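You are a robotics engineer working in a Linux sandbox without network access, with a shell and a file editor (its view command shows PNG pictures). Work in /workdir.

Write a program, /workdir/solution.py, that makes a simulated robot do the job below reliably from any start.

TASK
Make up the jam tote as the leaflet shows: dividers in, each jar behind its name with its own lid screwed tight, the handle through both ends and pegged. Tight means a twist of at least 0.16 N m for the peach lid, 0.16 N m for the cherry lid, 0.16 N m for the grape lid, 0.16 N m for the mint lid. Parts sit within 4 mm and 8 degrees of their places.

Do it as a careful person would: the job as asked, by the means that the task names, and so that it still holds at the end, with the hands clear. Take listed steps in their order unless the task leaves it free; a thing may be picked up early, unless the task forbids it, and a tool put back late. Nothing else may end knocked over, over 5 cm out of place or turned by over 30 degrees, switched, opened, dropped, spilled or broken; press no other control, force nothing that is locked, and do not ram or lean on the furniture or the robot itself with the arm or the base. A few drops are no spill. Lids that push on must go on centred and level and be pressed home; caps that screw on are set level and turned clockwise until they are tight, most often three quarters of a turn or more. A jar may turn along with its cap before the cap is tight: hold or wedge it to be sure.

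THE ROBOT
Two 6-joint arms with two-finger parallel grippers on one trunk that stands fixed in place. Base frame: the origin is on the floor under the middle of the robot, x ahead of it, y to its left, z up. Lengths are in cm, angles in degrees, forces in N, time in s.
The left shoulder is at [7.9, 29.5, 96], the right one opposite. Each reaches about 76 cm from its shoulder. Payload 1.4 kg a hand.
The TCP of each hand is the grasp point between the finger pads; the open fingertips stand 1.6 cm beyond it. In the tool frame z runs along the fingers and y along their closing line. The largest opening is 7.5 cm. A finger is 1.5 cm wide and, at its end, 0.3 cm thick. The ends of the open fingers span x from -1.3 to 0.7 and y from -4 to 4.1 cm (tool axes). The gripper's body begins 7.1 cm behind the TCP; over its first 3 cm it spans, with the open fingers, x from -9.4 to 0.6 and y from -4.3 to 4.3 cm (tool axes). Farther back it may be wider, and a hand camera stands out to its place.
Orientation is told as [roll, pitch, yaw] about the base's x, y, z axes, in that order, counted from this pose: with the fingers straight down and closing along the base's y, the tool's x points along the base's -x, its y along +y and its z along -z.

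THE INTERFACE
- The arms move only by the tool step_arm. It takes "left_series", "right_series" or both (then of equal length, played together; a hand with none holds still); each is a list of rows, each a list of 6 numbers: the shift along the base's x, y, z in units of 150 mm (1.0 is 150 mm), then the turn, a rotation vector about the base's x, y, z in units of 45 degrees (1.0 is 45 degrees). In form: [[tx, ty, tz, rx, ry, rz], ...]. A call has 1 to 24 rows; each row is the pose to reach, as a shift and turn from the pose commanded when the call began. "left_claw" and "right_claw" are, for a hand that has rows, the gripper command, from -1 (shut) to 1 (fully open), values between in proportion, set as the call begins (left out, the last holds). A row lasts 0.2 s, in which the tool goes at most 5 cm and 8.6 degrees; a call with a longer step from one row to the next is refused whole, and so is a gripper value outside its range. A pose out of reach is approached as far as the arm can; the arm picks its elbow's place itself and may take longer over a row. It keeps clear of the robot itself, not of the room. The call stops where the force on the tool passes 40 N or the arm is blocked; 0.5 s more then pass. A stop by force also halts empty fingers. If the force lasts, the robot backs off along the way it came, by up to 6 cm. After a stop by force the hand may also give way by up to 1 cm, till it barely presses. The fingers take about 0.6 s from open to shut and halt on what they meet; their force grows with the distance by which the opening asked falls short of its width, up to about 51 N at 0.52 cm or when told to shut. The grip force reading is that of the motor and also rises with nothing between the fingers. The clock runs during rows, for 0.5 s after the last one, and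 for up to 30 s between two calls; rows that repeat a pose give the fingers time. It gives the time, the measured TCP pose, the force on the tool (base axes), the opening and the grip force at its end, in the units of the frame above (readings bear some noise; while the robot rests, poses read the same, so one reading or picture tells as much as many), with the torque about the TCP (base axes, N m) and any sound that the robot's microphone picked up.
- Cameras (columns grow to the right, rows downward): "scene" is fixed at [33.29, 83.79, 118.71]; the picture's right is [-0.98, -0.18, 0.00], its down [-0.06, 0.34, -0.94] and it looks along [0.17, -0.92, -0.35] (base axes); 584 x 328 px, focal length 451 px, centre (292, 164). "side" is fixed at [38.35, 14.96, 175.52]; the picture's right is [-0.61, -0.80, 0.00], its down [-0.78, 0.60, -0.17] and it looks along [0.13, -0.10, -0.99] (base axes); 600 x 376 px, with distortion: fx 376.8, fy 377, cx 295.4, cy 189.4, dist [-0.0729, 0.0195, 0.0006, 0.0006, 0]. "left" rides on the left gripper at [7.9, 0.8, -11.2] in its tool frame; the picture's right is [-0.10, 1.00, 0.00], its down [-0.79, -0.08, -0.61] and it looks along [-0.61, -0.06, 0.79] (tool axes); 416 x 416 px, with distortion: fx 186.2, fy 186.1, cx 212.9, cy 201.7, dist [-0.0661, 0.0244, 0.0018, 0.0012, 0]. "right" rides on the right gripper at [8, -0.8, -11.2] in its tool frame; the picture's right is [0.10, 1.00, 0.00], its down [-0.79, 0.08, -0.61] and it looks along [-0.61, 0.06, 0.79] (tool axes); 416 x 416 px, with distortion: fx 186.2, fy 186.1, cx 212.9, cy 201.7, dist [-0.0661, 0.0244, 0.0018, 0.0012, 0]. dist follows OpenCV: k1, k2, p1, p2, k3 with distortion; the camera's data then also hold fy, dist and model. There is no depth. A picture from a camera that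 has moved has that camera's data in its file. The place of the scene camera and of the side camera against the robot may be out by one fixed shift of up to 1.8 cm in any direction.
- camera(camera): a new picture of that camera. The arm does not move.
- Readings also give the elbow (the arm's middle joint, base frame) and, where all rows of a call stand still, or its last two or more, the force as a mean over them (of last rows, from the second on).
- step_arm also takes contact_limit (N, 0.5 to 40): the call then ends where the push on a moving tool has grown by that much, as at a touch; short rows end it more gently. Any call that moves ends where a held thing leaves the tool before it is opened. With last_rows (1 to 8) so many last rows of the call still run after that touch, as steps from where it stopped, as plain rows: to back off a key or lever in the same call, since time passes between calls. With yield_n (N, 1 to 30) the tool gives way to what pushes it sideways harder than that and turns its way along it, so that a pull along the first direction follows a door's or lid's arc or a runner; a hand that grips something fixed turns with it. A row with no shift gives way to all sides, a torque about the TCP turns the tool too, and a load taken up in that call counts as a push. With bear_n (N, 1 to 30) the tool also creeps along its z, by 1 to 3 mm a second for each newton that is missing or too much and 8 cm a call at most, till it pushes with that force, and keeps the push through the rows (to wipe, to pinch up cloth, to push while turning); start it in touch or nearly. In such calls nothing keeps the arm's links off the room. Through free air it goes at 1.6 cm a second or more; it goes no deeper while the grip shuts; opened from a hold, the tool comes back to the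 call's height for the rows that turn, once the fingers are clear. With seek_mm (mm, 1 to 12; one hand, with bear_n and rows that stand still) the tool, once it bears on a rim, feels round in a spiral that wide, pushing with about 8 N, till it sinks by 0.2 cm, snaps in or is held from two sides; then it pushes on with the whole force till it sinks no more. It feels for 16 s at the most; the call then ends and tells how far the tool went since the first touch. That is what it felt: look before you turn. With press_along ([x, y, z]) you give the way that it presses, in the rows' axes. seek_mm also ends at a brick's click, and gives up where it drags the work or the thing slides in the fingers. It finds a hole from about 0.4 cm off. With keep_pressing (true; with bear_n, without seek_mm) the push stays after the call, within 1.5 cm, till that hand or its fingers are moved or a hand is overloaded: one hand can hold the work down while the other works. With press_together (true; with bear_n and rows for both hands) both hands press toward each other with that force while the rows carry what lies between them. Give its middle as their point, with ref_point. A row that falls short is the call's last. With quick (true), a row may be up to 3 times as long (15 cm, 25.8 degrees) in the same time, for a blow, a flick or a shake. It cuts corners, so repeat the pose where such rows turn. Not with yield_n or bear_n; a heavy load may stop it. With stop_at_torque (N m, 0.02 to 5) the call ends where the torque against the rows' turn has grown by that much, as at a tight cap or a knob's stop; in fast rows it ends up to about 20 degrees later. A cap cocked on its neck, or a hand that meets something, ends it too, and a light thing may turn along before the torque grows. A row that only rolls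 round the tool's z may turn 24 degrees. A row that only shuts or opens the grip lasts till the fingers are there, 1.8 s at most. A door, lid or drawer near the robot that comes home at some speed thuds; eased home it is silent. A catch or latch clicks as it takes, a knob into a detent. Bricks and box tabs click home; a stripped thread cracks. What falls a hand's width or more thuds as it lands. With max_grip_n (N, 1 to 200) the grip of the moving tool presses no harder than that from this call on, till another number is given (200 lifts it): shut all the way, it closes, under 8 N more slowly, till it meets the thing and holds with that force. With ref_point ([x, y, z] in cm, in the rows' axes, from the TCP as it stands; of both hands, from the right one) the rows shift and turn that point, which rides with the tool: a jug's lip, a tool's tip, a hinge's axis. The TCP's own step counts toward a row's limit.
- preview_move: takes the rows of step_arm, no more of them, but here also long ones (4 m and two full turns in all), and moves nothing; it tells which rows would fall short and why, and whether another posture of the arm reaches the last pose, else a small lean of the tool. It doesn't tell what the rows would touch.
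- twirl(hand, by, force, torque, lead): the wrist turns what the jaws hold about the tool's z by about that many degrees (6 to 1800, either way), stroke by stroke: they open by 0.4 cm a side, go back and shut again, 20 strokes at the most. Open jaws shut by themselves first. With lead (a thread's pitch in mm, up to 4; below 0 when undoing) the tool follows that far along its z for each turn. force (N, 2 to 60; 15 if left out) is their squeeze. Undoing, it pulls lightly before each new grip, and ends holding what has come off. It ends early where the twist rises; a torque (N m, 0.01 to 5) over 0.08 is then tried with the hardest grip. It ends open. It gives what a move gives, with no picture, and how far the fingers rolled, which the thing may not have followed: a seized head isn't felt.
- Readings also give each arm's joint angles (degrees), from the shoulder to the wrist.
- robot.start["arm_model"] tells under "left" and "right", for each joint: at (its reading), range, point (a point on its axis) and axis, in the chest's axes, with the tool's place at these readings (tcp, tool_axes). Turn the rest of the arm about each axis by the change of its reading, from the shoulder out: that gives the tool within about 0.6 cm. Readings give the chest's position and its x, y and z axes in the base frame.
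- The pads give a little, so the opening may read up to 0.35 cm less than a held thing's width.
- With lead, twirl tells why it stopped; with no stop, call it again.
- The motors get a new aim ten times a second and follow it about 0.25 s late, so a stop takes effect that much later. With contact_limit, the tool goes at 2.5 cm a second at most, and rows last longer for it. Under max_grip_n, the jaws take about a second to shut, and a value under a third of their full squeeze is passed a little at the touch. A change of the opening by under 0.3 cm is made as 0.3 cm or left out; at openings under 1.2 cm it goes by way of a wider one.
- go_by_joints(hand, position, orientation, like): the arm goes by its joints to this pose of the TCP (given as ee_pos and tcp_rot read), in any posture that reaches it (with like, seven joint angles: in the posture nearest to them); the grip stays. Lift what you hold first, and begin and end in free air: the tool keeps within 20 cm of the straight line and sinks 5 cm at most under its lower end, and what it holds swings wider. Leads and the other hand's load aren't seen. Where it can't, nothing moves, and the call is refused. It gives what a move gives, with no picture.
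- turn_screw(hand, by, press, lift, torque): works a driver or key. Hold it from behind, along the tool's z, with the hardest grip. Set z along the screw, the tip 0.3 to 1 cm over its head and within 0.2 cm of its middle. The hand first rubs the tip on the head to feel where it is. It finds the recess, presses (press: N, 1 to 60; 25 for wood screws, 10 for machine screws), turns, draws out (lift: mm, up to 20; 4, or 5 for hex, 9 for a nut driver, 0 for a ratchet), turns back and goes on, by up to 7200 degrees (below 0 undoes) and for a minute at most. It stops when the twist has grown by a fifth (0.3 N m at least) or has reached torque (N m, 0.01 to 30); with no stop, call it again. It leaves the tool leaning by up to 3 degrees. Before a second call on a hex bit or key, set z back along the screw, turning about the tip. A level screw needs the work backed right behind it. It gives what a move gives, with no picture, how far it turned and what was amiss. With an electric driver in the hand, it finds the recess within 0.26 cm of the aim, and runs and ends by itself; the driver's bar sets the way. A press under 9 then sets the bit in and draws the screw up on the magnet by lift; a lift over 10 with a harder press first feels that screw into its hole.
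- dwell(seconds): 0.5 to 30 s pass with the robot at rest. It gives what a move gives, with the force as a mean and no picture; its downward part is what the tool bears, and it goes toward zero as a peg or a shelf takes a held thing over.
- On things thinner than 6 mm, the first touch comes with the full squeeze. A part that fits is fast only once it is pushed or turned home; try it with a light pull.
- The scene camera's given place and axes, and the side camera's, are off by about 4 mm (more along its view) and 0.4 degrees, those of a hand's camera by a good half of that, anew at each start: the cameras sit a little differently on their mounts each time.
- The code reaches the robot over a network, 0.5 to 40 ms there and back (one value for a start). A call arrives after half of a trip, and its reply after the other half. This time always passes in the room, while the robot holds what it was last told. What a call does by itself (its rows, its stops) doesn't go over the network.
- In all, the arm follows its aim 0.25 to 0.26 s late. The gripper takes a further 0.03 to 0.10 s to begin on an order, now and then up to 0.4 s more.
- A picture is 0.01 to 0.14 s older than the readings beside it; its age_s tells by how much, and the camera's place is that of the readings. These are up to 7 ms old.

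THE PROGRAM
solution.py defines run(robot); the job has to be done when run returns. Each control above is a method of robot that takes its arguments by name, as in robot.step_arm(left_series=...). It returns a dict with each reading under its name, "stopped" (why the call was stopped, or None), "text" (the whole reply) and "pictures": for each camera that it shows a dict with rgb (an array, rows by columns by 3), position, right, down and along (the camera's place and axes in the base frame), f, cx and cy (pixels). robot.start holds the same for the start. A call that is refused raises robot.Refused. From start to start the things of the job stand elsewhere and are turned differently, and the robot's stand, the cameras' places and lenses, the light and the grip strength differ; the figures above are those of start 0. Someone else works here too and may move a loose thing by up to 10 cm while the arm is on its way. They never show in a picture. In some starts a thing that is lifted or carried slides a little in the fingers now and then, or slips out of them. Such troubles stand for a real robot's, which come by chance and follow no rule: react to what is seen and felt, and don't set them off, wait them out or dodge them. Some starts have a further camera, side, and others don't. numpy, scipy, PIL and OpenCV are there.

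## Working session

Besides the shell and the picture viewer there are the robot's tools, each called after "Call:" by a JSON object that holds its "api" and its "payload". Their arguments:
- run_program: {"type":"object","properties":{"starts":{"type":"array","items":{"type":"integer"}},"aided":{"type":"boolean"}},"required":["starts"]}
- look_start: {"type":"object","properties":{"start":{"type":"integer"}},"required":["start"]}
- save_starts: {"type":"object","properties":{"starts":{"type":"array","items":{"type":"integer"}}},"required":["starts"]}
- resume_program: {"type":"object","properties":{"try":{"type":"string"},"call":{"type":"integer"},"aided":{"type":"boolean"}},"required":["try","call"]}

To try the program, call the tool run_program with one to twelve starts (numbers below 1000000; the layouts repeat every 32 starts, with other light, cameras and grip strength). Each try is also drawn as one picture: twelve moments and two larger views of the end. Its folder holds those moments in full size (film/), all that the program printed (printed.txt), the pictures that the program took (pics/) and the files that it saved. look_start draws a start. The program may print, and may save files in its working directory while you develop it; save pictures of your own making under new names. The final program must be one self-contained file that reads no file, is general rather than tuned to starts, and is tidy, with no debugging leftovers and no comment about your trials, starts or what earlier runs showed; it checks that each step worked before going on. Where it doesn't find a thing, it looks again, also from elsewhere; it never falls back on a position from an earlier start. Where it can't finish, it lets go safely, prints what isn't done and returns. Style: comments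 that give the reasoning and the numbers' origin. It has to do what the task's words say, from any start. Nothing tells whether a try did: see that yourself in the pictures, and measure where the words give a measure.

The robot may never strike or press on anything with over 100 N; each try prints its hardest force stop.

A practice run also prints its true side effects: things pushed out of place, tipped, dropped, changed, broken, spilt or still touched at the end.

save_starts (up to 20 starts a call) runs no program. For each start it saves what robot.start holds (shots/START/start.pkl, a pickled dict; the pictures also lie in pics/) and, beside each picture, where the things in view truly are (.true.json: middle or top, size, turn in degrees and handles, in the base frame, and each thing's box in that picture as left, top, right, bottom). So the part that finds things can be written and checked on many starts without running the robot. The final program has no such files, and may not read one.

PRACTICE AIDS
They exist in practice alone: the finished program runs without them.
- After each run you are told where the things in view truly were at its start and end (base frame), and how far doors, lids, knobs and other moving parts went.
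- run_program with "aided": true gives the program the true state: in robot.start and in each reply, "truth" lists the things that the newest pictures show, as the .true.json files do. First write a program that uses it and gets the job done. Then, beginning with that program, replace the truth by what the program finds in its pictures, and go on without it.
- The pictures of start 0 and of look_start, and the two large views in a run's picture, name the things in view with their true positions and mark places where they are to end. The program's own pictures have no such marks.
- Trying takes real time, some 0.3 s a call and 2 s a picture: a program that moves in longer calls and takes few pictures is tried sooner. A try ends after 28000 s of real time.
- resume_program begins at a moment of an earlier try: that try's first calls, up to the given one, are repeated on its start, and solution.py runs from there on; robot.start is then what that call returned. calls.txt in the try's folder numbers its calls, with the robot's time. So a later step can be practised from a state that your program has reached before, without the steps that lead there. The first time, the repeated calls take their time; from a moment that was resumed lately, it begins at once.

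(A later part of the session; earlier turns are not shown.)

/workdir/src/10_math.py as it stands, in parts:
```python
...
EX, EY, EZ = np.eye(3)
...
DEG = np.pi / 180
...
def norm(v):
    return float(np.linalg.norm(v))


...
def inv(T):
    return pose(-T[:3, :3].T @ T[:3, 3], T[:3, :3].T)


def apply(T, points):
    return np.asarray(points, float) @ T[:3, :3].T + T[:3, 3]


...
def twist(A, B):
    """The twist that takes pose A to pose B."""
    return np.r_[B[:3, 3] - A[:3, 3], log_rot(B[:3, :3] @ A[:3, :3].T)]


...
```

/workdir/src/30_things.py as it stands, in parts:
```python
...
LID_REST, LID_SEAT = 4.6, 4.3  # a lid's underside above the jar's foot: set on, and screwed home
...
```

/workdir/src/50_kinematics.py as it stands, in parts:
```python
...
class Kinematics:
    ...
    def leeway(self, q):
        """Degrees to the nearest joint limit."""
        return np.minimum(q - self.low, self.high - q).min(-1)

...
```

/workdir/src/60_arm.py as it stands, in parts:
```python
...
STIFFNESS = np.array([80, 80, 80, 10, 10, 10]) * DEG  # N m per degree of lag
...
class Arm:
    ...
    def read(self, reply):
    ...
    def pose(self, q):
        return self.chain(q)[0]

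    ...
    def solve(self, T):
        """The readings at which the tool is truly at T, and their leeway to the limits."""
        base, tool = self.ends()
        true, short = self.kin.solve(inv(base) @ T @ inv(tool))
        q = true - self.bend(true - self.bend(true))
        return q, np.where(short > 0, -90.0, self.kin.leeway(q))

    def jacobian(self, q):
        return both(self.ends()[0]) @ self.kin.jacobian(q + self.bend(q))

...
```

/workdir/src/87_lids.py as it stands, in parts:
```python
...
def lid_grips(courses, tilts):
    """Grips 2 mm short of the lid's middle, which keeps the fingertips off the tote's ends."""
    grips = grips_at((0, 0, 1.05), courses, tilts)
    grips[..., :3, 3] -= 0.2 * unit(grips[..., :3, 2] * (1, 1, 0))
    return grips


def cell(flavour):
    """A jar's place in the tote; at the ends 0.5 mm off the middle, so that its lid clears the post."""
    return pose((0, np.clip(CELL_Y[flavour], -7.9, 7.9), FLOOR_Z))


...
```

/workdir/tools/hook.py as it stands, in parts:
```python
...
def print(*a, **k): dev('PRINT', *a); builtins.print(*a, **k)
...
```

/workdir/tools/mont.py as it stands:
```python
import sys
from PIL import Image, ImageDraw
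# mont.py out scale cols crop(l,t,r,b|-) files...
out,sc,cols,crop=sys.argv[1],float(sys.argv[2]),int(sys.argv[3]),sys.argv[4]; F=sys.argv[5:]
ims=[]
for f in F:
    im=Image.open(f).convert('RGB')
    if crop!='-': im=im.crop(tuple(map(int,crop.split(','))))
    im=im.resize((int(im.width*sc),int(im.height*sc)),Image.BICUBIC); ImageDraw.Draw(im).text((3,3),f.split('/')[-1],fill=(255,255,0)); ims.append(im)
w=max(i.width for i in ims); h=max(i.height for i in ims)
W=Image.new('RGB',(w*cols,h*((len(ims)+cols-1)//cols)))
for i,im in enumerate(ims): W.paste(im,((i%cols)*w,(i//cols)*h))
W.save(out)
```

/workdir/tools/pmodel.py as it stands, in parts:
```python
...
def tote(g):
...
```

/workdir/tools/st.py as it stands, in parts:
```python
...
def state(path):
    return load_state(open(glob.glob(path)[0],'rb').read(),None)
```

```bash
cd /workdir && cat tools/st.py; ls runs/033_start0/*.pkl runs/033_start3/*.pkl| xargs -n1 basename | tr '\n' ' '; grep -E "turner|stroke total|STOPPED|PRINT|centred" runs/033_start3/dev.txt | cut -c1-150 | sed -n 1,70p
```

```text
exec(open('/workdir/tools/dev.py').read())
import types
os.chdir('/workdir/tmp'); sys.path.insert(0,'/workdir')
h=open('/workdir/tools/hook.py').read(); exec(h[h.index('_CLS = '):h.index('_run = run')].replace('_W[0] = w','pass')); os.chdir('/workdir')
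def state(path):
    return load_state(open(glob.glob(path)[0],'rb').read(),None)
state_0036_put-the-left-divider-in.pkl state_0065_put-the-right-divider-in.pkl state_0095_put-the-peach-jar-behind-its-name.pkl state_0130_put-the-mint-jar-behind-its-name.pkl state_0156_put-the-grape-jar-behind-its-name.pkl state_0179_put-the-cherry-jar-behind-its-name.pkl state_0208_set-the-peach-lid-on.pkl state_0348_screw-the-peach-lid-tight.pkl state_0375_set-the-mint-lid-on.pkl state_0512_screw-the-mint-lid-tight.pkl state_0539_set-the-grape-lid-on.pkl state_0610_screw-the-grape-lid-tight.pkl state_0646_set-the-cherry-lid-on.pkl state_0724_screw-the-cherry-lid-tight.pkl state_0980_end.pkl state_0036_put-the-left-divider-in.pkl state_0062_put-the-right-divider-in.pkl state_0090_put-the-peach-jar-behind-its-name.pkl state_0120_put-the-mint-jar-behind-its-name.pkl state_0142_put-the-grape-jar-behind-its-name.pkl state_0164_put-the-cherry-jar-behind-its-name.pkl state_0196_set-the-peach-lid-on.pkl state_0328_screw-the-peach-lid-tight.pkl state_0356_set-the-mint-lid-on.pkl state_0547_end.pkl [203] turner peach left 60 -72.5 -92.5
[209] stroke total 20 z 4.58 [0.02 0.17] (0.7560377827916314, 52) REL -19.0 -150.0 [55.6, 14.2, 78.0] 80.6 0 [([55.7, 6.1, 81.1], -89.0)]
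[217] stroke total 41 z 4.55 [0.08 0.18] (0.7256255739788826, 59) REL -41.0 -147.0 [55.4, 14.2, 78.0] 80.6 0 [([55.6, 6.1, 81.1], -88.0)]
[223] stroke total 61 z 4.54 [0.   0.17] (0.7270198266563935, 59) REL -61.0 -145.0 [55.2, 14.2, 78.0] 80.6 0 [([55.5, 6.1, 81.1], -88.0)]
[229] stroke total 81 z 4.53 [0.04 0.14] (0.6980596135539051, 61) REL -81.0 -142.0 [55.2, 14.2, 78.0] 80.5 0 [([55.4, 6.1, 81.1], -87.0)]
[237] stroke total 101 z 4.49 [0.09 0.18] (0.7176656171568168, 64) REL -101.0 -141.0 [55.0, 14.2, 78.0] 80.5 0 [([55.3, 6.1, 81.1], -87.0)]
[243] stroke total 122 z 4.48 [-0.19  0.16] (0.7171731399117861, 62) REL -121.0 -140.0 [54.8, 14.2, 78.0] 80.5 0 [([55.3, 6.1, 81.1], -87.0)]
[249] stroke total 142 z 4.45 [-0.    0.19] (0.7014805779743615, 68) REL -140.0 -138.0 [54.8, 14.2, 78.0] 80.5 0 [([55.3, 6.1, 81.1], -87.0)]
[255] stroke total 162 z 4.41 [0.12 0.21] (0.7404485695927914, 61) REL -160.0 -136.0 [54.8, 14.3, 78.0] 80.4 0 [([55.2, 6.1, 81.1], -86.0)]
[261] stroke total 182 z 4.40 [0.04 0.21] (0.7358221417041902, 65) REL -179.0 -135.0 [54.7, 14.2, 78.0] 80.4 0 [([55.2, 6.1, 81.1], -86.0)]
[267] stroke total 202 z 4.39 [-0.05  0.19] (0.707353303674159, 61) REL 161.0 -131.0 [54.6, 14.2, 78.0] 80.4 0 [([55.1, 6.1, 81.1], -86.0)]
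[273] stroke total 222 z 4.37 [-0.14  0.15] (0.7237538126751535, 60) REL 141.0 -128.0 [54.4, 14.2, 78.0] 80.4 0 [([55.1, 6.1, 81.1], -86.0)]
[279] stroke total 243 z 4.34 [-0.09  0.14] (0.6824578691410285, 62) REL 121.0 -127.0 [54.5, 14.2, 78.0] 80.4 0 [([55.1, 6.1, 81.1], -86.0)]
[285] stroke total 263 z 4.34 [0.03 0.16] (0.6816339789910485, 61) REL 106.0 -130.0 [54.5, 14.3, 78.0] 80.3 0 [([55.1, 6.1, 81.1], -85.0)]
[291] stroke total 283 z 4.31 [-0.03  0.19] (0.7337801295537393, 65) REL 95.0 -136.0 [54.4, 14.2, 78.0] 80.3 0 [([55.0, 6.1, 81.1], -85.0)]
[297] stroke total 303 z 4.30 [-0.02  0.17] (0.7174167681698076, 60) REL 91.0 -150.0 [54.4, 14.2, 78.0] 80.3 0 [([55.0, 6.1, 81.1], -85.0)]
[303] stroke total 323 z 4.30 [0.01 0.2 ] (0.7374739047266248, 61) REL 90.0 -166.0 [54.4, 14.3, 78.0] 80.3 0 [([55.0, 6.1, 81.1], -85.0)]
[309] stroke total 343 z 4.30 [-0.02  0.16] (0.7088537794775537, 61) REL 91.0 179.0 [54.3, 14.2, 78.0] 80.3 0 [([55.0, 6.1, 81.1], -85.0)]
[315] stroke total 364 z 4.29 [-0.    0.19] (0.7246569507683427, 67) REL 90.0 163.0 [54.3, 14.2, 78.0] 80.3 0 [([55.0, 6.1, 81.1], -85.0)]
[321] stroke total 384 z 4.29 [-0.09  0.19] (0.7394867551880965, 65) REL 90.0 155.0 [54.2, 14.2, 78.0] 80.3 0 [([55.0, 6.1, 81.1], -85.0)]
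[327] stroke total 404 z 4.29 [-0.05  0.19] (0.7410665303293653, 68) REL 91.0 136.0 [54.2, 14.2, 78.0] 80.3 0 [([54.9, 6.1, 81.1], -85.0)]
[366] turner mint left 45 -42.5 -70.0
[372] stroke total 28 z 4.63 [-0.04  0.07] (0.5709116991076216, 76) REL -8.0 -144.0 [55.7, -1.7, 78.0] 80.6 0 [([54.9, 6.1, 81.1], -85.0)]
[378] stroke total 56 z 4.60 [0.05 0.05] (0.4926621040674397, 81) REL -34.0 -145.0 [55.7, -1.6, 78.0] 80.6 0 [([54.9, 6.1, 81.1], -85.0)]
[384] stroke total 84 z 4.55 [0.04 0.09] (0.5722797531506207, 80) REL -62.0 -145.0 [55.7, -1.6, 78.0] 80.5 0 [([54.9, 6.1, 81.1], -85.0)]
[390] stroke total 111 z 4.53 [0.03 0.07] (0.5293844415120978, 83) REL -89.0 -146.0 [55.7, -1.6, 78.0] 80.5 0 [([54.9, 6.1, 81.1], -85.0)]
[396] stroke total 139 z 4.50 [0.04 0.05] (0.530187784086881, 85) REL -116.0 -146.0 [55.7, -1.6, 78.0] 80.5 0 [([55.0, 6.1, 81.1], -85.0)]
[402] stroke total 167 z 4.46 [0.02 0.12] (0.5692780360673282, 78) REL -143.0 -145.0 [55.7, -1.6, 78.0] 80.4 0 [([55.0, 6.1, 81.1], -85.0)]
[408] stroke total 195 z 4.43 [-0.09 -0.  ] (0.527239211592771, 84) REL -169.0 -146.0 [55.6, -1.7, 78.0] 80.4 0 [([55.0, 6.1, 81.1], -85.0)]
[414] stroke total 223 z 4.40 [0.04 0.1 ] (0.5385629697896255, 83) REL 164.0 -146.0 [55.7, -1.6, 78.0] 80.4 0 [([55.0, 6.1, 81.1], -85.0)]
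[420] stroke total 251 z 4.37 [-0.01  0.1 ] (0.5615880193247893, 84) REL 136.0 -146.0 [55.7, -1.6, 78.0] 80.3 0 [([55.0, 6.1, 81.1], -85.0)]
[426] stroke total 278 z 4.35 [0.2  0.24] (0.5292572508746208, 81) REL 121.0 -157.0 [55.9, -1.5, 78.0] 80.3 0 [([55.0, 6.1, 81.1], -85.0)]
[428] STOPPED stopped in row 12 (left hand): the arm was blocked; the commanded pose is now the measured one
[433] stroke total 290 z 4.35 [0.17 0.18] (0.556226306554326, 80) REL 117.0 -164.0 [56.0, -1.6, 78.0] 80.3 0 [([55.0, 6.1, 81.1], -85.0)]
[435] STOPPED stopped in row 11 (left hand): the arm was blocked; the commanded pose is now the measured one
[435] PRINT Trouble (screw the mint lid tight): the mint lid does not turn
[448] turner mint left 45 -42.5 -70.0
[452] STOPPED stopped in row 9 (left hand): the arm was blocked; the commanded pose is now the measured one
[452] PRINT Trouble (screw the mint lid tight): the mint lid does not turn
[467] turner mint left 45 -42.5 -70.0
[477] STOPPED stopped in row 10 (left hand): the arm was blocked (hand on something outside); the commanded pose is now the measured one
[477] PRINT Trouble (screw the mint lid tight): the mint lid does not turn
[492] turner mint left 45 -42.5 -70.0
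[494] STOPPED stopped in row 10 (left hand): the arm was blocked; the commanded pose is now the measured one
[494] PRINT Trouble (screw the mint lid tight): the mint lid does not turn
[509] turner mint left 45 -42.5 -70.0
[519] PRINT Trouble (screw the mint lid tight): the fingers do not get round the mint lid
[530] turner mint left 45 -42.5 -70.0
[542] STOPPED stopped in row 10 (left hand): the arm was blocked; the commanded pose is now the measured one
[542] PRINT Trouble (screw the mint lid tight): the mint lid does not turn
[547] PRINT Not done: screw the mint lid tight; set the grape lid on; screw the grape lid tight; set the cherry lid on; screw the cherry lid tight; pu
```

```bash
cd /workdir && cat > tmp/t_block.py <<'E'
exec(open('/workdir/tools/st.py').read())
np.set_printoptions(suppress=True,precision=1,linewidth=200)
for run,side,fl,tilt,a,b,tag in [('0','right','peach',50,72.5,47.5,'ok'),('0','left','mint',45,-50,-75,'BLOCK'),('0','left','grape',50,-27.5,-75,'ok'),('0','left','cherry',30,-40,-82.5,'ok'),('3','left','peach',60,-72.5,-92.5,'ok'),('3','left','mint',45,-42.5,-70,'BLOCK'),('14','left','mint',45,-47.5,-72.5,'BLOCK')]:
    w=state(f'runs/033_start{run}/state_*set-the-peach*')
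    arm=getattr(w,side)
    at=pose(apply(w.tote.T@cell(fl),LID_SEAT*EZ))
    for c in (a,b):
        T=at@lid_grips([c],[tilt])[0,0]; q=arm.solve(T)[0]
        centre=inv(lid_grips([0],[tilt])[0,0])[:3,3]
        down=-23*EZ; wr=np.r_[down,np.cross(T[:3,:3]@centre,down)/100]*[.01,.01,.01,1,1,1]/DEG
        lead=arm.jacobian(q).T@wr*(1/STIFFNESS+arm.errors['sag'])
        x=twist(arm.kin.pose(q),arm.kin.pose(q+lead))
        print(tag,run,side,fl,tilt,c,'q',q,'lead',lead,'tcp',x[:3],'%.1f rot %.0f'%(norm(x[:3]),norm(x[3:])/DEG),'leeway %.0f'%arm.kin.leeway(q+lead))
print(arm.kin.low,arm.kin.high)
E
OMP_NUM_THREADS=1 python3 tmp/t_block.py
```

```text
ok 0 right peach 50 72.5 q [ 35.5 -22.9  33.8  30.7 -29.7 -21.6] lead [ 0.2 10.4  7.2 19.3  6.6 -0. ] tcp [-11.1  -9.9 -17.4] 22.9 rot 37 leeway 15
ok 0 right peach 50 47.5 q [ 40.  -29.5  48.   17.3  -7.8  -0.6] lead [ 0.2 10.4  7.5 22.8  1.  -0. ] tcp [-13.1 -11.1 -18.1] 25.0 rot 41 leeway 30
BLOCK 0 left mint 45 -50 q [-28.4 -39.2  64.9  21.   17.8  18.4] lead [-0.1  9.9  6.5 19.4 -3.6  0. ] tcp [-13.3   8.3 -13.8] 20.9 rot 36 leeway 45
BLOCK 0 left mint 45 -75 q [-24.6 -31.7  48.6  40.   35.9  43.1] lead [-0.1  9.8  6.1 14.2 -9.   0. ] tcp [-10.4   7.4 -13.3] 18.5 rot 31 leeway 29
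ok 0 left grape 50 -27.5 q [-27.3 -47.2  84.1   2.9   2.6   3. ] lead [-0.   9.4  6.5 23.   0.2 -0. ] tcp [-15.4   7.9 -13.8] 22.1 rot 39 leeway 65
ok 0 left grape 50 -75 q [-18.  -37.7  62.5  31.7  42.8  47.3] lead [ -0.    9.3   5.8  14.1 -11.1  -0. ] tcp [-10.5   6.5 -12.8] 17.8 rot 31 leeway 42
ok 0 left cherry 30 -40 q [-20.5 -40.4  59.9  41.9  12.4  19.9] lead [-0.   9.   5.7 11.8 -2.2  0. ] tcp [-10.6   4.6 -10.3] 15.5 rot 27 leeway 40
ok 0 left cherry 30 -82.5 q [-17.3 -28.7  36.2  68.7  30.1  64.6] lead [-0.   9.   5.1  5.6 -6.7  0. ] tcp [ -7.1   4.2 -10.2] 13.1 rot 21 leeway 15
ok 3 left peach 60 -72.5 q [ -5.1 -41.8  75.9  24.4  52.   53. ] lead [ -0.    8.6   5.3  12.5 -15.5   0. ] tcp [-10.2   4.8 -12. ] 16.4 rot 30 leeway 52
ok 3 left peach 60 -92.5 q [ -4.  -22.8  35.5  77.4  58.6  90.1] lead [ -0.    8.6   4.4   0.6 -19.9   0. ] tcp [ -5.7   5.3 -11.8] 14.1 rot 24 leeway 14
BLOCK 3 left mint 45 -42.5 q [-31.1 -38.8  64.5  21.1   6.8  10.3] lead [-0.1 10.   6.5 20.1 -2.1  0. ] tcp [-13.7   8.9 -13.8] 21.4 rot 37 leeway 45
BLOCK 3 left mint 45 -70 q [-26.6 -32.3  50.3  37.4  28.   36.1] lead [-0.1 10.   6.2 15.5 -8.   0. ] tcp [-11.2   8.1 -13.3] 19.2 rot 33 leeway 31
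BLOCK 14 left mint 45 -47.5 q [-34.3 -35.4  57.7  22.1   9.8   8.3] lead [-0.1 10.2  6.7 19.9 -2.2  0. ] tcp [-12.9   9.5 -14.9] 21.9 rot 37 leeway 38
BLOCK 14 left mint 45 -72.5 q [-30.3 -29.   43.7  37.2  29.1  31.5] lead [-0.1 10.1  6.3 15.8 -7.6  0. ] tcp [-10.6   8.6 -14.4] 19.9 rot 33 leeway 24
[-173.  -178.    26.   -74.2  -88.  -118. ] [148.   28.  161.2 101.8  88.  118. ]
```

```bash
cd /workdir && awk -F'[][]' '$2>=724 && $2<=866' runs/033_start0/dev.txt | grep -E "bar |settle|PRINT|pick|travel" | cut -c1-200 | head -70
```

```text
[727] travel calls 2 0.3s right at [  9.49 -17.17   4.58] course 90 tilt 51 q [ 14. -36.  70.   6. -27. -74.] err [ 0.23 -0.16  0.1 ]
[736] settle calls 6 0.1s (True, array([-0.06,  0.14,  0.01,  0.71,  0.47,  0.01]))
[739] pick calls 15 1.2s right handle gap 1.73
[740] travel calls 1 0.3s right at [ -1.12 -40.42  13.55] course 90 tilt 51 q [ -16.  -65.   96.   26.  -45. -103.] err [0.32 0.05 0.36]
[741] travel calls 1 0.0s left at [  0.89 -10.32  17.95] course -4 tilt 45 q [-35. -39.  37.  48. -12. -26.] err [ 0.16  0.27 -0.06]
[743] bar -1.0 near 1.35 far 1.10 y 27.16 [-0.27  0.01  1.49 -0.71  1.23 -0.82] 1.73 [0.4 0.5 1. ]
[752] settle calls 8 0.1s (False, array([ 0.28, -0.3 , -0.06,  0.03, -0.44, -0.11]))
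[754] bar -1.0 near 0.15 far 0.14 y 25.40 [-0.21  0.    0.02 -0.33  0.38 -0.26] 1.73 [-3.8  0.6 -0.3]
[759] bar -1.0 near 0.97 far 1.58 y 24.97 [ 0.02 -0.   -0.65 -1.43 -1.   -0.86] 1.73 [-3.  -3.2 -0.4]
[768] settle calls 8 0.1s (False, array([-0.08,  0.05,  0.61,  0.65, -0.43,  0.21]))
[770] bar -1.0 near 0.27 far 0.38 y 25.57 [-0.13 -0.   -0.27  0.23  0.45  0.39] 1.73 [-0.8  1.2  0.7]
[778] settle calls 8 0.1s (False, array([-0.11, -0.04,  0.24,  0.18, -0.48,  0.31]))
[780] bar -1.0 near 0.17 far 0.27 y 25.56 [ 0.07 -0.   -0.15 -0.08  0.58 -0.27] 1.73 [-1.4  1.1 -0.2]
[785] bar -1.0 near 0.61 far 0.85 y 24.89 [ 0.14 -0.   -0.51 -0.65 -1.54  0.18] 1.73 [ 2.1 -3.5 -1.1]
[792] settle calls 6 0.1s (True, array([-0.09,  0.06,  0.07,  0.21, -0.11,  0.  ]))
[794] bar -1.0 near 0.33 far 0.48 y 25.63 [-0.01  0.    0.18  0.33  0.36  0.26] 1.73 [-1.6  0.9  0.2]
[798] settle calls 4 0.1s (True, array([ 0.04, -0.05,  0.1 ,  0.23, -0.68, -0.2 ]))
[800] bar -1.0 near 0.11 far 0.18 y 25.55 [-0.03  0.    0.03 -0.09  0.6   0.23] 1.73 [-1.8  0.7  0.7]
[805] bar -1.0 near 0.64 far 0.80 y 24.87 [-0.08 -0.   -0.6  -0.41 -1.38 -0.29] 1.73 [ 1.8 -3.8 -1.1]
[812] settle calls 6 0.1s (True, array([ 0.01, -0.05,  0.11,  0.16, -0.03, -0.21]))
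[814] bar -1.0 near 0.38 far 0.61 y 25.56 [-0.02  0.    0.18  0.4   0.03  0.52] 1.73 [-1.5  1.8  0.1]
[822] settle calls 8 0.2s (False, array([-0.05, -0.02,  0.27,  0.52, -0.48, -0.15]))
[824] bar -1.0 near 0.11 far 0.21 y 25.54 [ 0.1  -0.   -0.09 -0.28 -0.03  0.18] 1.73 [-1.7  1.   0. ]
[829] bar -1.0 near 0.81 far 1.27 y 24.87 [-0.1  -0.   -0.63 -0.88 -1.12 -1.13] 1.7 [-0.8 -3.6 -1.9]
[830] settle calls 0 0.0s (True, array([-0.03,  0.05,  0.04,  0.26,  0.28,  0.13]))
[832] bar -1.0 near 0.51 far 0.72 y 25.59 [-0.14  0.    0.28  0.49 -0.41  0.26] 1.7 [-2.3  0.6  0.9]
[836] settle calls 4 0.1s (True, array([ 0.02, -0.01,  0.04,  0.26,  0.09, -0.22]))
[838] bar -1.0 near 0.05 far 0.05 y 25.59 [ 0.06  0.    0.03 -0.16  0.28  0.18] 1.7 [-2.   0.   0.4]
[843] bar -1.0 near 0.71 far 1.18 y 24.89 [-0.24 -0.   -0.52 -1.02 -2.17 -1.06] 1.7 [-0.4 -3.5 -2.2]
[844] settle calls 0 0.0s (True, array([-0.06,  0.01,  0.01,  0.09,  0.33,  0.17]))
[846] bar -1.0 near 0.39 far 0.55 y 25.52 [ 0.02  0.    0.22  0.41 -0.65 -0.17] 1.7 [-2.3  0.4 -0.3]
[852] settle calls 6 0.2s (True, array([ 0.1 , -0.14,  0.06, -0.06, -0.23, -0.13]))
[854] bar -1.0 near 0.04 far 0.03 y 25.47 [-0.04 -0.   -0.08  0.04 -0.17 -0.01] 1.7 [-2.   1.7  0. ]
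[856] travel calls 1 0.0s left at [ 1.52 16.96 17.48] course 11 tilt 47 q [-16. -55.  67.  42. -28.  -6.] err [-0.1   0.14 -0.03]
[858] bar -1.0 near 0.41 far 0.49 y 23.84 [ 0.42 -0.   -0.14 -0.61 -0.57  0.35] 1.7 [ 2.8 -0.5 -0.4]
[862] travel calls 1 0.0s left at [ 1.49 -5.52 16.92] course 2 tilt 46 q [-33. -44.  50.  41. -18. -27.] err [-0.21  0.17 -0.37]
[864] PRINT Trouble (put the handle through both ends): the tote was moved
[866] travel calls 1 0.0s left at [-0.59  7.99 16.4 ] course -4 tilt 33 q [-18. -53.  61.  50.  -2. -10.] err [0.03 0.01 0.08]
```

```bash
cd /workdir && awk -F'[][]' '$2>=752 && $2<=790' runs/033_start0/moves.txt | cut -c1-260 | head -30
```

```text
[752] r q [ -14.2  -63.8   99.1   19.6  -44.7 -101.3] asked [ 0.34  1.73 -2.6   0.99  0.03 -0.04] first [ 0.19  0.95 -1.43  0.54  0.02 -0.02] miss [ 0.27 -0.33  0.32  0.14 -0.01  0.07] j 111100 xyz miss [-0.16  0.26  0.04] F [-3.8  0.6 -0.3]
[755] r q [-12.6 -64.4 100.8  16.3 -41.5 -99.1] asked [ 2.24 -0.14  1.18 -3.1   0.7   2.58] first [ 0.62 -0.05  0.35 -0.87  0.19  0.72] miss [-0.63 -0.45  0.5  -0.19  2.45 -0.41] j - xyz miss [-0.1  -1.17 -0.14] F [ 1.3 -3.4 -0.9]
[756] r q [-12.4 -64.3 101.4  15.4 -41.3 -98.3] asked [ 1.72  0.14  0.16 -0.97 -1.84  1.64] first [ 0.48  0.03  0.05 -0.25 -0.51  0.45] miss [-1.47 -0.05  0.41  0.1   2.08 -0.84] j - xyz miss [-0.2  -1.75 -0.4 ] F [-0.9 -5.   0.4]
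[757] r q [-11.6 -64.3 101.3  14.7 -40.7 -97.7] asked [ 1.87 -0.06 -0.19 -0.51 -1.85  1.28] first [ 0.52 -0.03 -0.04 -0.12 -0.52  0.35] miss [-1.08  0.07  0.12 -0.22  2.44 -0.68] j - xyz miss [ 0.07 -1.57 -0.28] F [-3.  -3.2 -0.4]
[760] r q [-12.8 -63.6  98.9  18.2 -41.8 -99.3] asked [-1.52  1.01 -3.13  4.5  -2.31 -1.72] first [-0.97  0.62 -1.96  2.83 -1.48 -1.08] miss [ 0.37 -0.31  0.72 -0.92  1.25  0.09] j - xyz miss [-0.03 -0.03 -0.11] F [-1.4  1.6  0. ]
[761] r q [-12.5 -63.2  98.5  18.6 -40.8 -99.6] asked [0.18 0.   0.   0.   0.07 0.  ] first [0.18 0.   0.   0.   0.07 0.  ] miss [ 0.1   0.38 -0.39  0.38  0.91 -0.28] j 100010 xyz miss [ 0.07 -0.18 -0.24] F [-2.8  0.4 -0.6]
[762] r q [-12.9 -63.1  98.3  19.1 -42.  -99.9] asked [-0.7  -0.38  0.39 -0.38 -2.21  0.28] first [-0.39 -0.21  0.21 -0.21 -1.21  0.16] miss [ 0.23  0.44 -0.57  0.9   0.99 -0.58] j 100010 xyz miss [ 0.02 -0.08 -0.3 ] F [-2.   0.7  0.4]
[763] r q [-12.4 -64.7 100.4  18.2 -41.  -98.1] asked [ 0.41 -1.53  2.04 -1.06  0.3   1.97] first [ 0.41 -1.53  2.04 -1.06  0.3   1.97] miss [ 0.17 -0.03  0.01  0.16  0.73 -0.2 ] j 111111 xyz miss [-0.03 -0.05 -0.09] F [ 1.8 -0.6 -0.4]
[764] r q [-12.8 -63.6  98.9  18.8 -42.  -99.3] asked [-0.77  1.43 -2.21  0.94 -2.03 -1.3 ] first [-0.42  0.79 -1.22  0.52 -1.12 -0.72] miss [ 0.35 -0.33  0.71 -0.42  0.99  0.07] j 111111 xyz miss [-0.19  0.06 -0.17] F [-2.4  1.7  0.7]
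[765] r q [-12.4 -64.9 100.7  17.9 -41.2 -99.8] asked [ 0.26 -1.11  1.6  -0.82  0.34  0.  ] first [ 0.26 -1.11  1.6  -0.82  0.34  0.  ] miss [ 0.12 -0.21  0.23 -0.01  0.43 -0.51] j 111110 xyz miss [-0.05 -0.01  0.01] F [ 2.2 -0.6 -0.4]
[766] r q [ -12.9  -63.4   98.5   18.8  -42.2 -100.1] asked [-0.72  1.61 -2.43  1.11 -1.73  0.51] first [-0.39  0.89 -1.34  0.61 -0.95  0.28] miss [ 0.24 -0.06  0.26 -0.25  0.75 -0.73] j 111110 xyz miss [ 0.   0.  -0.1] F [-2.7  1.7 -0.6]
[767] r q [-12.2 -63.   98.2  18.9 -41.3 -97.9] asked [0.31 0.   0.   0.   0.53 2.37] first [0.31 0.   0.   0.   0.53 2.37] miss [ 0.35  0.42 -0.3   0.14  0.4  -0.2 ] j 100011 xyz miss [ 0.09  0.16 -0.22] F [-2.2  0.6 -0.1]
[768] r q [-12.9 -63.   98.1  19.2 -42.1 -99.4] asked [-0.95 -0.42  0.3  -0.14 -1.7  -1.3 ] first [-0.52 -0.23  0.17 -0.07 -0.93 -0.72] miss [ 0.27  0.41 -0.44  0.44  0.87 -0.24] j 100011 xyz miss [ 0.08 -0.03 -0.25] F [-0.8  1.2  0.7]
[771] r q [-11.8 -65.4 101.3  17.1 -40.  -97.3] asked [ 0.71 -2.03  2.63 -1.69  1.68  1.97] first [ 0.71 -2.03  2.63 -1.69  1.68  1.97] miss [ 0.4  -0.43  0.54 -0.44  0.48  0.18] j 111111 xyz miss [-0.09  0.22  0.06] F [ 1.9 -1.3 -1.2]
[772] r q [-12.6 -63.9  99.1  17.9 -41.1 -98.8] asked [-1.    1.83 -2.74  1.54 -1.78 -1.68] first [-0.55  1.   -1.5   0.85 -0.98 -0.93] miss [ 0.24 -0.26  0.54 -0.7   0.59  0.12] j 111111 xyz miss [-0.03  0.04 -0.02] F [-3.2  0.9 -0.6]
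[773] r q [-12.1 -63.7  98.6  18.4 -39.9 -99. ] asked [0.38 0.   0.   0.   0.77 0.  ] first [0.38 0.   0.   0.   0.77 0.  ] miss [ 0.13  0.21 -0.42  0.44  0.42 -0.12] j 100010 xyz miss [ 0.08 -0.02 -0.06] F [-2.1  0.4 -0.6]
[774] r q [-12.7 -63.5  98.6  18.6 -41.4 -99.5] asked [-0.73 -0.21  0.42 -0.44 -1.72  0.12] first [-0.4  -0.11  0.23 -0.24 -0.95  0.07] miss [ 0.09  0.36 -0.49  0.69  0.31 -0.69] j 100010 xyz miss [ 0.05 -0.01 -0.16] F [-2.1  0.9 -1. ]
[775] r q [-12.1 -63.5  98.5  18.8 -40.3 -97.9] asked [0.41 0.   0.   0.   0.82 2.21] first [0.41 0.   0.   0.   0.82 2.21] miss [ 0.15 -0.04 -0.05  0.15  0.29 -0.54] j 100011 xyz miss [0.03 0.05 0.02] F [-2.   0.5  0.4]
[776] r q [-12.8 -63.5  98.5  18.9 -41.5 -99. ] asked [-0.75  0.04  0.05 -0.15 -1.59 -0.96] first [-0.41  0.02  0.03 -0.08 -0.87 -0.53] miss [ 0.1  -0.01 -0.12  0.27  0.37 -0.19] j 100011 xyz miss [ 0.01 -0.02 -0.01] F [-1.   0.2 -0.3]
[777] r q [-11.6 -63.6  98.6  18.6 -39.7 -97.2] asked [0.52 0.   0.   0.   1.   1.7 ] first [0.52 0.   0.   0.   1.   1.7 ] miss [ 0.62 -0.08  0.18 -0.35  0.76  0.13] j 100011 xyz miss [ 0.05  0.29 -0.05] F [-2.2  0.5 -0.2]
[778] r q [-12.6 -63.5  98.4  18.8 -41.2 -98.6] asked [-1.22  0.08 -0.18  0.35 -2.06 -1.63] first [-0.67  0.04 -0.1   0.19 -1.13 -0.9 ] miss [ 0.27  0.02 -0.01 -0.1   0.56  0.23] j 100011 xyz miss [ 0.04  0.07 -0.06] F [-1.4  1.1 -0.2]
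[781] r q [-10.8 -64.5 100.2  16.2 -38.3 -96.8] asked [ 2.47 -0.99  1.93 -3.08  1.04  2.51] first [ 0.68 -0.29  0.56 -0.87  0.28  0.7 ] miss [-0.67 -0.03 -0.16  0.51  1.89 -0.7 ] j - xyz miss [-0.   -1.08 -0.14] F [ 1.1 -2.9 -1.4]
[782] r q [-10.4 -64.7 101.1  14.7 -37.8 -96.1] asked [ 1.68 -0.21  0.67 -1.43 -1.32  1.78] first [ 0.46 -0.07  0.19 -0.38 -0.37  0.48] miss [-1.34  0.02  0.21 -0.12  1.81 -1.13] j - xyz miss [-0.   -1.62 -0.21] F [ 1.4 -5.  -0.7]
[783] r q [ -9.5 -64.9 101.5  14.1 -37.4 -95.2] asked [ 1.83 -0.13  0.02 -0.31 -1.54  1.64] first [ 0.5  -0.05  0.02 -0.07 -0.43  0.45] miss [-0.91 -0.1   0.42 -0.27  1.99 -0.68] j - xyz miss [-0.06 -1.3  -0.25] F [ 2.1 -3.5 -1.1]
[786] r q [-10.5 -65.1  99.9  18.  -37.7 -96.3] asked [-1.19 -0.05 -2.07  4.2  -0.88 -0.78] first [-0.76 -0.05 -1.29  2.66 -0.57 -0.49] miss [ 0.25 -0.1   0.46 -0.36  0.53 -0.39] j - xyz miss [-0.09  0.08 -0.14] F [ 0.1  0.5 -2.1]
[787] r q [ -9.9 -66.2 101.4  17.5 -36.5 -94.8] asked [ 0.34 -1.3   1.74 -0.73  0.78  1.88] first [ 0.34 -1.3   1.74 -0.73  0.78  1.88] miss [ 0.22  0.17 -0.28  0.24  0.39 -0.36] j 111111 xyz miss [ 0.09  0.06 -0.04] F [ 1.8 -0.4 -1.4]
[788] r q [-10.7 -65.1  99.8  18.  -37.7 -96.1] asked [-0.82  1.23 -1.92  0.86 -1.69 -1.14] first [-0.45  0.68 -1.06  0.47 -0.93 -0.63] miss [ 0.01 -0.1   0.3  -0.28  0.49 -0.17] j 111111 xyz miss [-0.05 -0.12 -0.07] F [-2.3  1.4 -0.2]
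[789] r q [ -9.8 -65.   99.5  18.3 -36.5 -94.1] asked [0.57 0.   0.   0.   0.83 1.83] first [0.57 0.   0.   0.   0.83 1.83] miss [ 0.38  0.1  -0.25  0.21  0.44  0.2 ] j 100011 xyz miss [ 0.07  0.18 -0.02] F [-2.9  0.4  0.1]
[790] r q [-10.7 -64.8  99.2  18.6 -37.9 -95.9] asked [-0.98 -0.1   0.25 -0.21 -1.74 -1.7 ] first [-0.54 -0.05  0.14 -0.11 -0.96 -0.94] miss [ 0.07  0.23 -0.57  0.56  0.29 -0.07] j 100011 xyz miss [ 0.12 -0.04  0.  ] F [-2.2  0.7  0. ]
```

```bash
cd /workdir && ls runs/033_start0/look08[5-7]*; awk -F'[][]' '$2>=853 && $2<=864' runs/033_start0/moves.txt | cut -c1-260;  awk -F'[][]' '$2>=853 && $2<=866' runs/033_start0/dev.txt | grep look | cut -c1-260; ls runs/033_start0/pics | awk -F_ '$1>=853 && $1<=866' | grep png; python3 tools/mont.py tmp/m.png 1 1 0,0,1664,600 runs/033_start0/look0854.jpg runs/033_start0/look0858.jpg runs/033_start0/look0864.jpg
```

```text
runs/033_start0/look0854.jpg
runs/033_start0/look0858.jpg
runs/033_start0/look0864.jpg
runs/033_start0/look0869.jpg
runs/033_start0/look0871.jpg
runs/033_start0/look0875.jpg
runs/033_start0/look0877.jpg
[855] r q [ -2.6 -63.7  92.6  26.1 -24.8 -89.2] asked [ 2.42 -0.27  0.24 -0.74  1.23  2.28] first [ 0.67 -0.09  0.09 -0.22  0.34  0.64] miss [ 0.17 -0.18  0.27 -0.46  0.71  0.07] j - xyz miss [ 0.04 -0.06  0.05] F [ 2.5 -0.4 -0.5]
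[856] l q [-15.9 -55.   66.6  41.6 -28.2  -6.1] asked [ 19.84 -17.6   31.18  -6.62 -16.14  20.74] first [ 1.43 -1.27  2.25 -0.48 -1.17  1.5 ] miss [ 0.    0.24 -0.59  0.48  0.35 -0.08] j - xyz miss [ 0.07 -0.12  0.02] F [ 2.4 -0.8  0.8]
[859] r q [ 11.1 -62.7  92.1  23.5 -14.  -75.9] asked [14.92  0.64 -0.62 -4.16  7.65 14.05] first [ 0.64 -0.08  0.15 -0.29  0.31  0.63] miss [-1.34  0.35  0.11  1.61  3.16 -0.83] j - xyz miss [-0.19 -2.21 -0.65] F [-3.2 -4.7 -0.6]
[860] r q [ 13.1 -62.3  91.5  23.7 -13.5 -74.7] asked [ 2.71  0.08 -0.72 -1.7  -2.38  2.  ] first [ 0.46 -0.01 -0.1  -0.26 -0.41  0.33] miss [-0.67  0.29  0.14  1.88  2.87 -0.78] j - xyz miss [-0.39 -1.61 -0.69] F [-2.  -2.8 -0.6]
[861] r q [ 13.1 -62.5  91.5  23.7 -13.4 -74.7] asked [ 0.67 -0.29 -0.14 -1.88 -2.87  0.78] first [ 0.19 -0.1  -0.03 -0.5  -0.8   0.21] miss [-0.68  0.12  0.09  1.92  2.95 -0.71] j - xyz miss [-0.34 -1.62 -0.53] F [-0.6 -2.4 -3.1]
[862] l q [-32.6 -44.3  49.5  41.4 -17.6 -27.2] asked [-16.66  10.68 -16.34  -0.3   11.06 -20.84] first [-1.49  0.96 -1.46 -0.03  0.99 -1.87] miss [-0.12  0.18 -0.78  0.05 -0.34 -0.18] j - xyz miss [ 0.21 -0.19  0.35] F [-3.1  1.8 -0.3]
[854] look True 0.6s r 0.92/255 [ 0.    0.   -0.01] l 0.89/654 [-0. -0. -0.] | tote 0.87/140 [-0.    0.   -0.   -0.   -0.02  0.02] | handle 0.94/307 [ 0.03 -0.01 -0.01 -0.03 -0.42 -0.12]
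[858] look True 0.5s r 0.91/270 [-0.02 -0.01 -0.04] l 0.86/431 [ 0.02 -0.03 -0.03] | tote 0.87/149 [-0.08  0.    0.   -0.02  0.06 -0.69] | handle 0.96/61 [-0.   -0.01 -0.04 -0.04 -0.21 -0.11]
[864] look True 2.2s r 0.56/371 [-0.03  0.01 -0.07] l 0.44/829 [ 0.01 -0.    0.  ] | tote 0.07/139 [ 0.11  1.11  0.   -0.03  0.    2.71] | handle 0.73/394 [ -0.62   0.07   0.67   8.19 -26.66   6.5 ]
854_right.png
855_left.png
860_right.png
861_left.png
865_right.png
866_left.png
```

View /workdir/tmp/m.png

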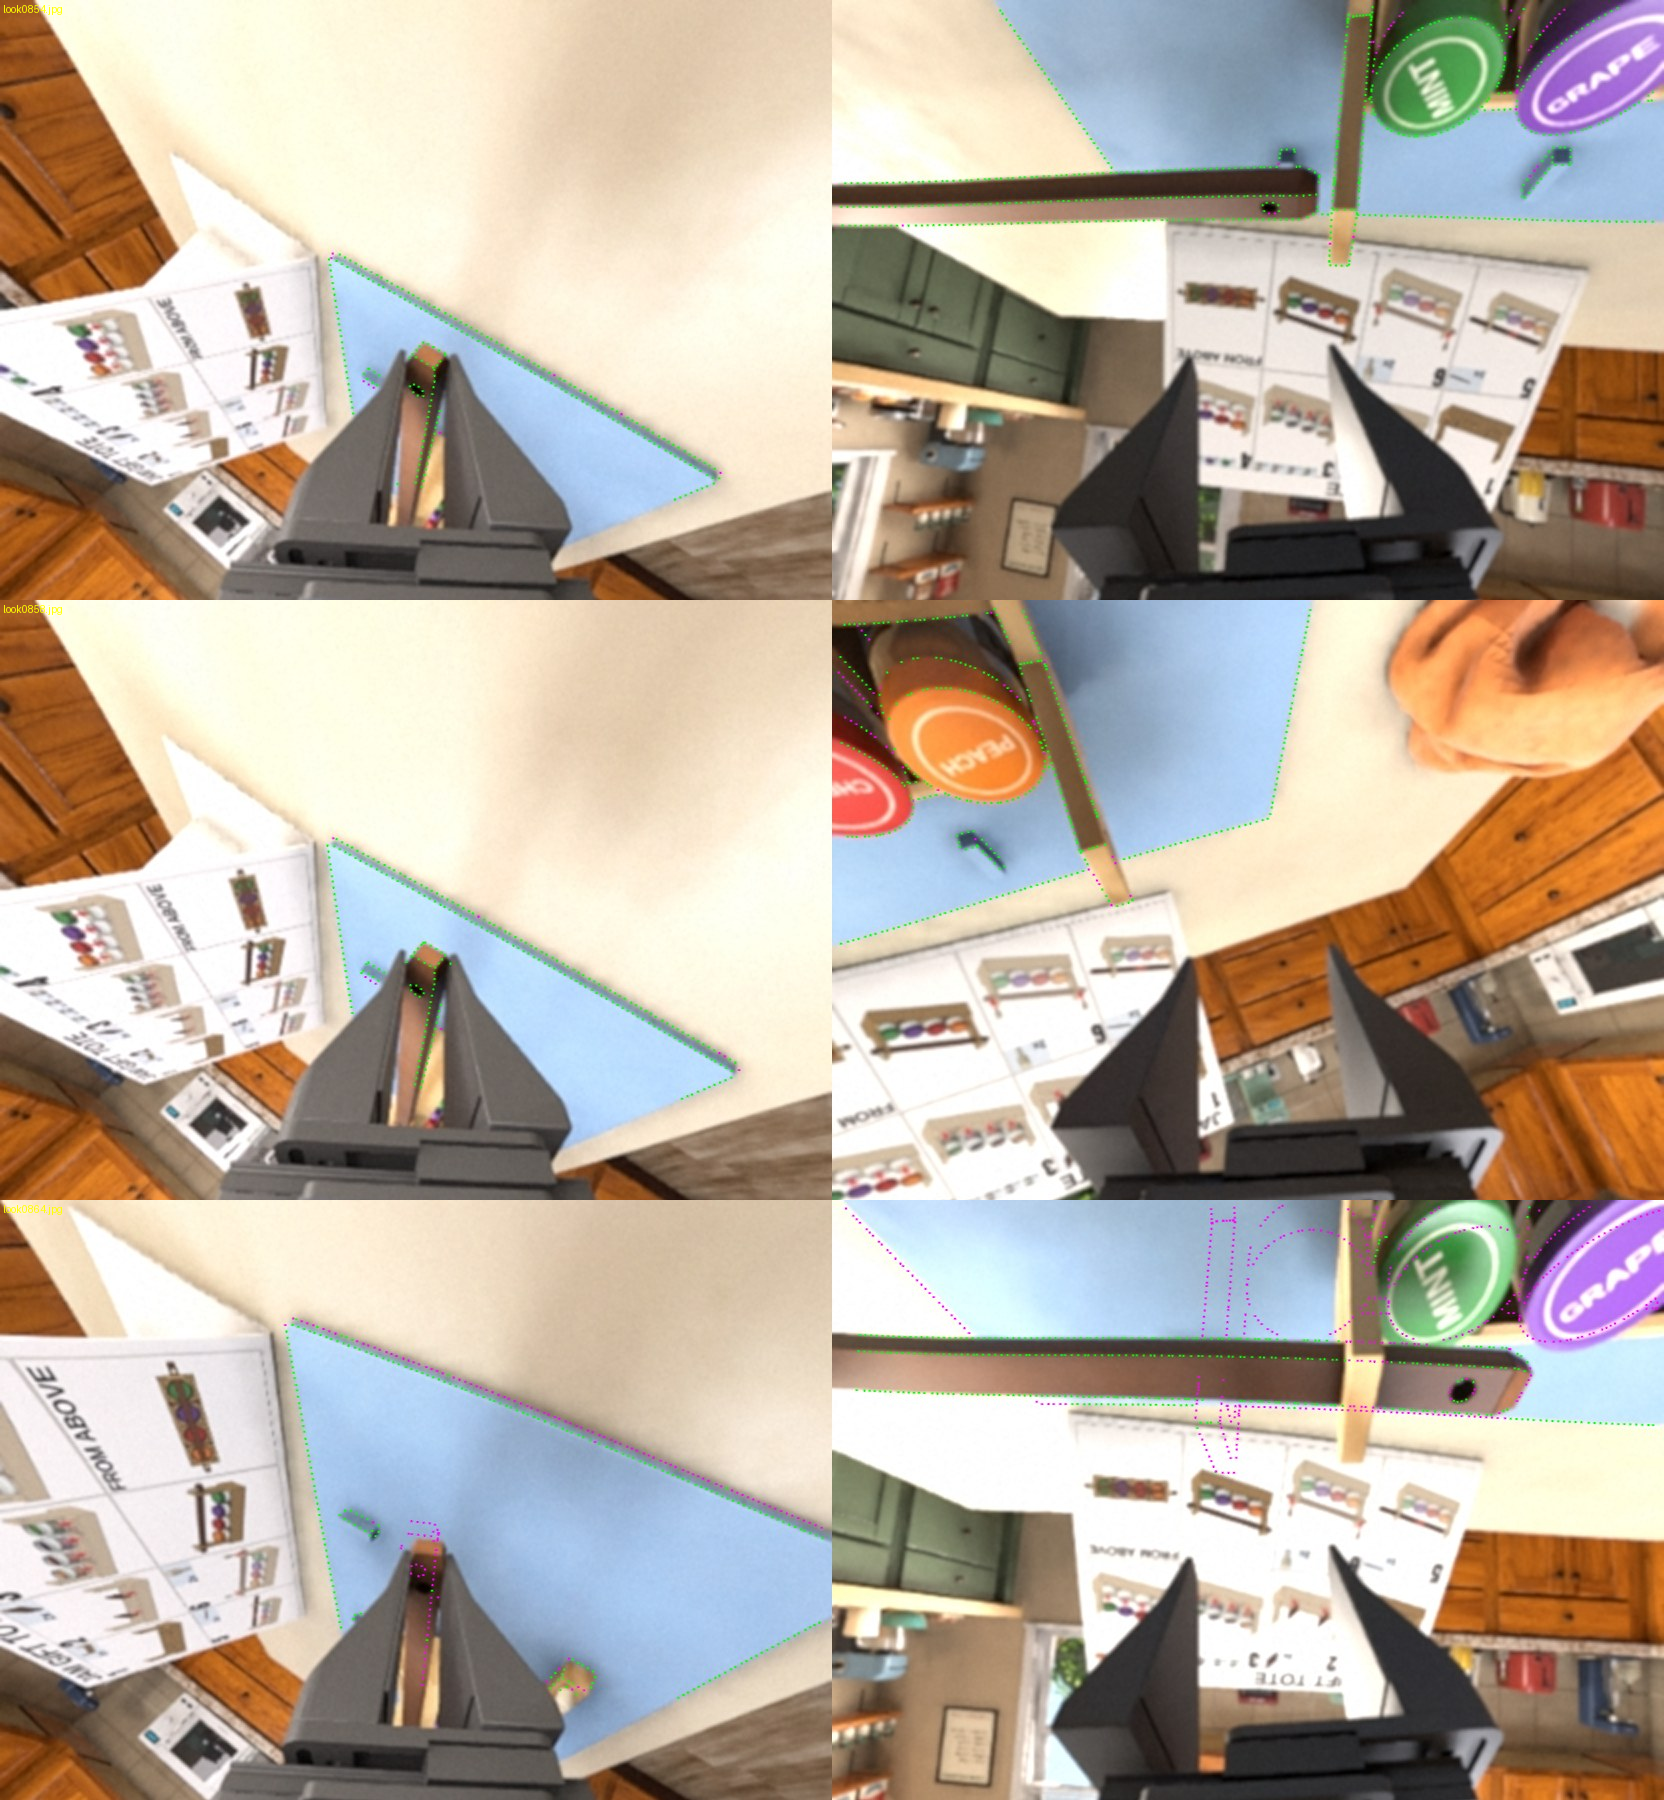

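```bash
cd /workdir && python3 tools/mont.py tmp/m.png 5 2 160,140,270,270 runs/033_start0/pics/860_right.png runs/033_start0/pics/865_right.png;  awk -F'[][]' '$2>=864' runs/033_start0/dev.txt | grep -vE "^\[[0-9]+\] (look|travel)" | cut -c1-200 | head; cat > tmp/t.py <<'E'
exec(open('/workdir/tools/st.py').read())
w=state('runs/033_start0/state_0980*'); print(w.right.gap,w.right.held, w.right.pinch)
E
python3 tmp/t.py; grep -h "bar -1\|bar 1" runs/03[12]_start*/dev.txt | awk '{print $(NF-4), $(NF-3)}' | tr '\n' ';' | cut -c1-900
```

```text
[864] PRINT Trouble (put the handle through both ends): the tote was moved
[867] recover calls 3 1.7s 
[887] PRINT Trouble (put the handle through both ends): cannot find the tote
[891] recover calls 4 6.4s 
[909] PRINT Trouble (put the handle through both ends): cannot find the tote
[913] recover calls 4 2.2s 
[933] PRINT Trouble (put the handle through both ends): cannot find the tote
[936] recover calls 3 1.9s 
[954] PRINT Trouble (put the handle through both ends): cannot find the tote
[958] recover calls 4 3.2s 
2.48 None (1.73, 200)
-0.33] 1.73;1.73 [;1.73 [;1.73 [;-0.18] 1.73;-0.52] 1.73;-0.48] 1.73;-0.58] 1.73;-0.56] 1.73;-0.48] 1.71;-0.13] 1.71;1.71 [;[ 2.;-0.51] 1.71;0.04] 1.71;-0.31] 1.71;1.71 [-3.4;-0.76] 1.7;1.7 [;1.7 [;1.7 [;1.7 [;-0.19] 1.7;-0.42] 1.7;0.01] 1.7;-0.49] 1.7;-0.21] 1.7;1.71 [-1.8;1.71 [;1.71 [;1.71 [;-0.34] 1.71;0.15] 1.71;-0.42] 1.71;-0.07] 1.71;-1.36] 1.7;1.7 [;1.7 [;1.7 [;-0.37] 1.7;-0.18] 1.7;-0.51] 1.7;] 1.7;-0.49] 1.71;-0.37] 1.71;1.71 [-0.9;1.71 [;1.67 [;-0.66] 1.67;1.67 [-2.5;] 1.67;-0.06] 1.67;
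```

View /workdir/tmp/m.png

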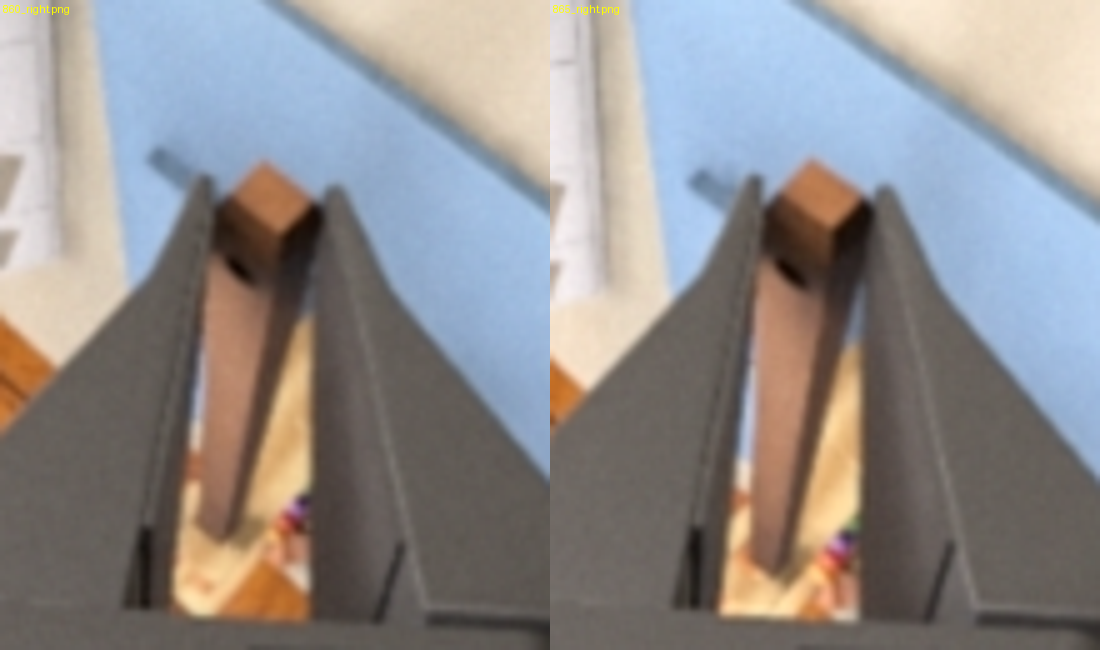

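```bash
cd /workdir && ls runs/033_start0/pics | awk -F_ '$1>=845 && $1<=885' | grep png | tr '\n' ' '; f=$(ls runs/033_start0/pics | awk -F_ '$1>866 && $1<=885' | grep right.png | head -1); python3 tools/mont.py tmp/m.png 5 2 160,140,270,270 runs/033_start0/pics/865_right.png runs/033_start0/pics/$f
```

```text
845_right.png 846_left.png 854_right.png 855_left.png 860_right.png 861_left.png 865_right.png 866_left.png 874_right.png 875_left.png 884_right.png 885_left.png 
```

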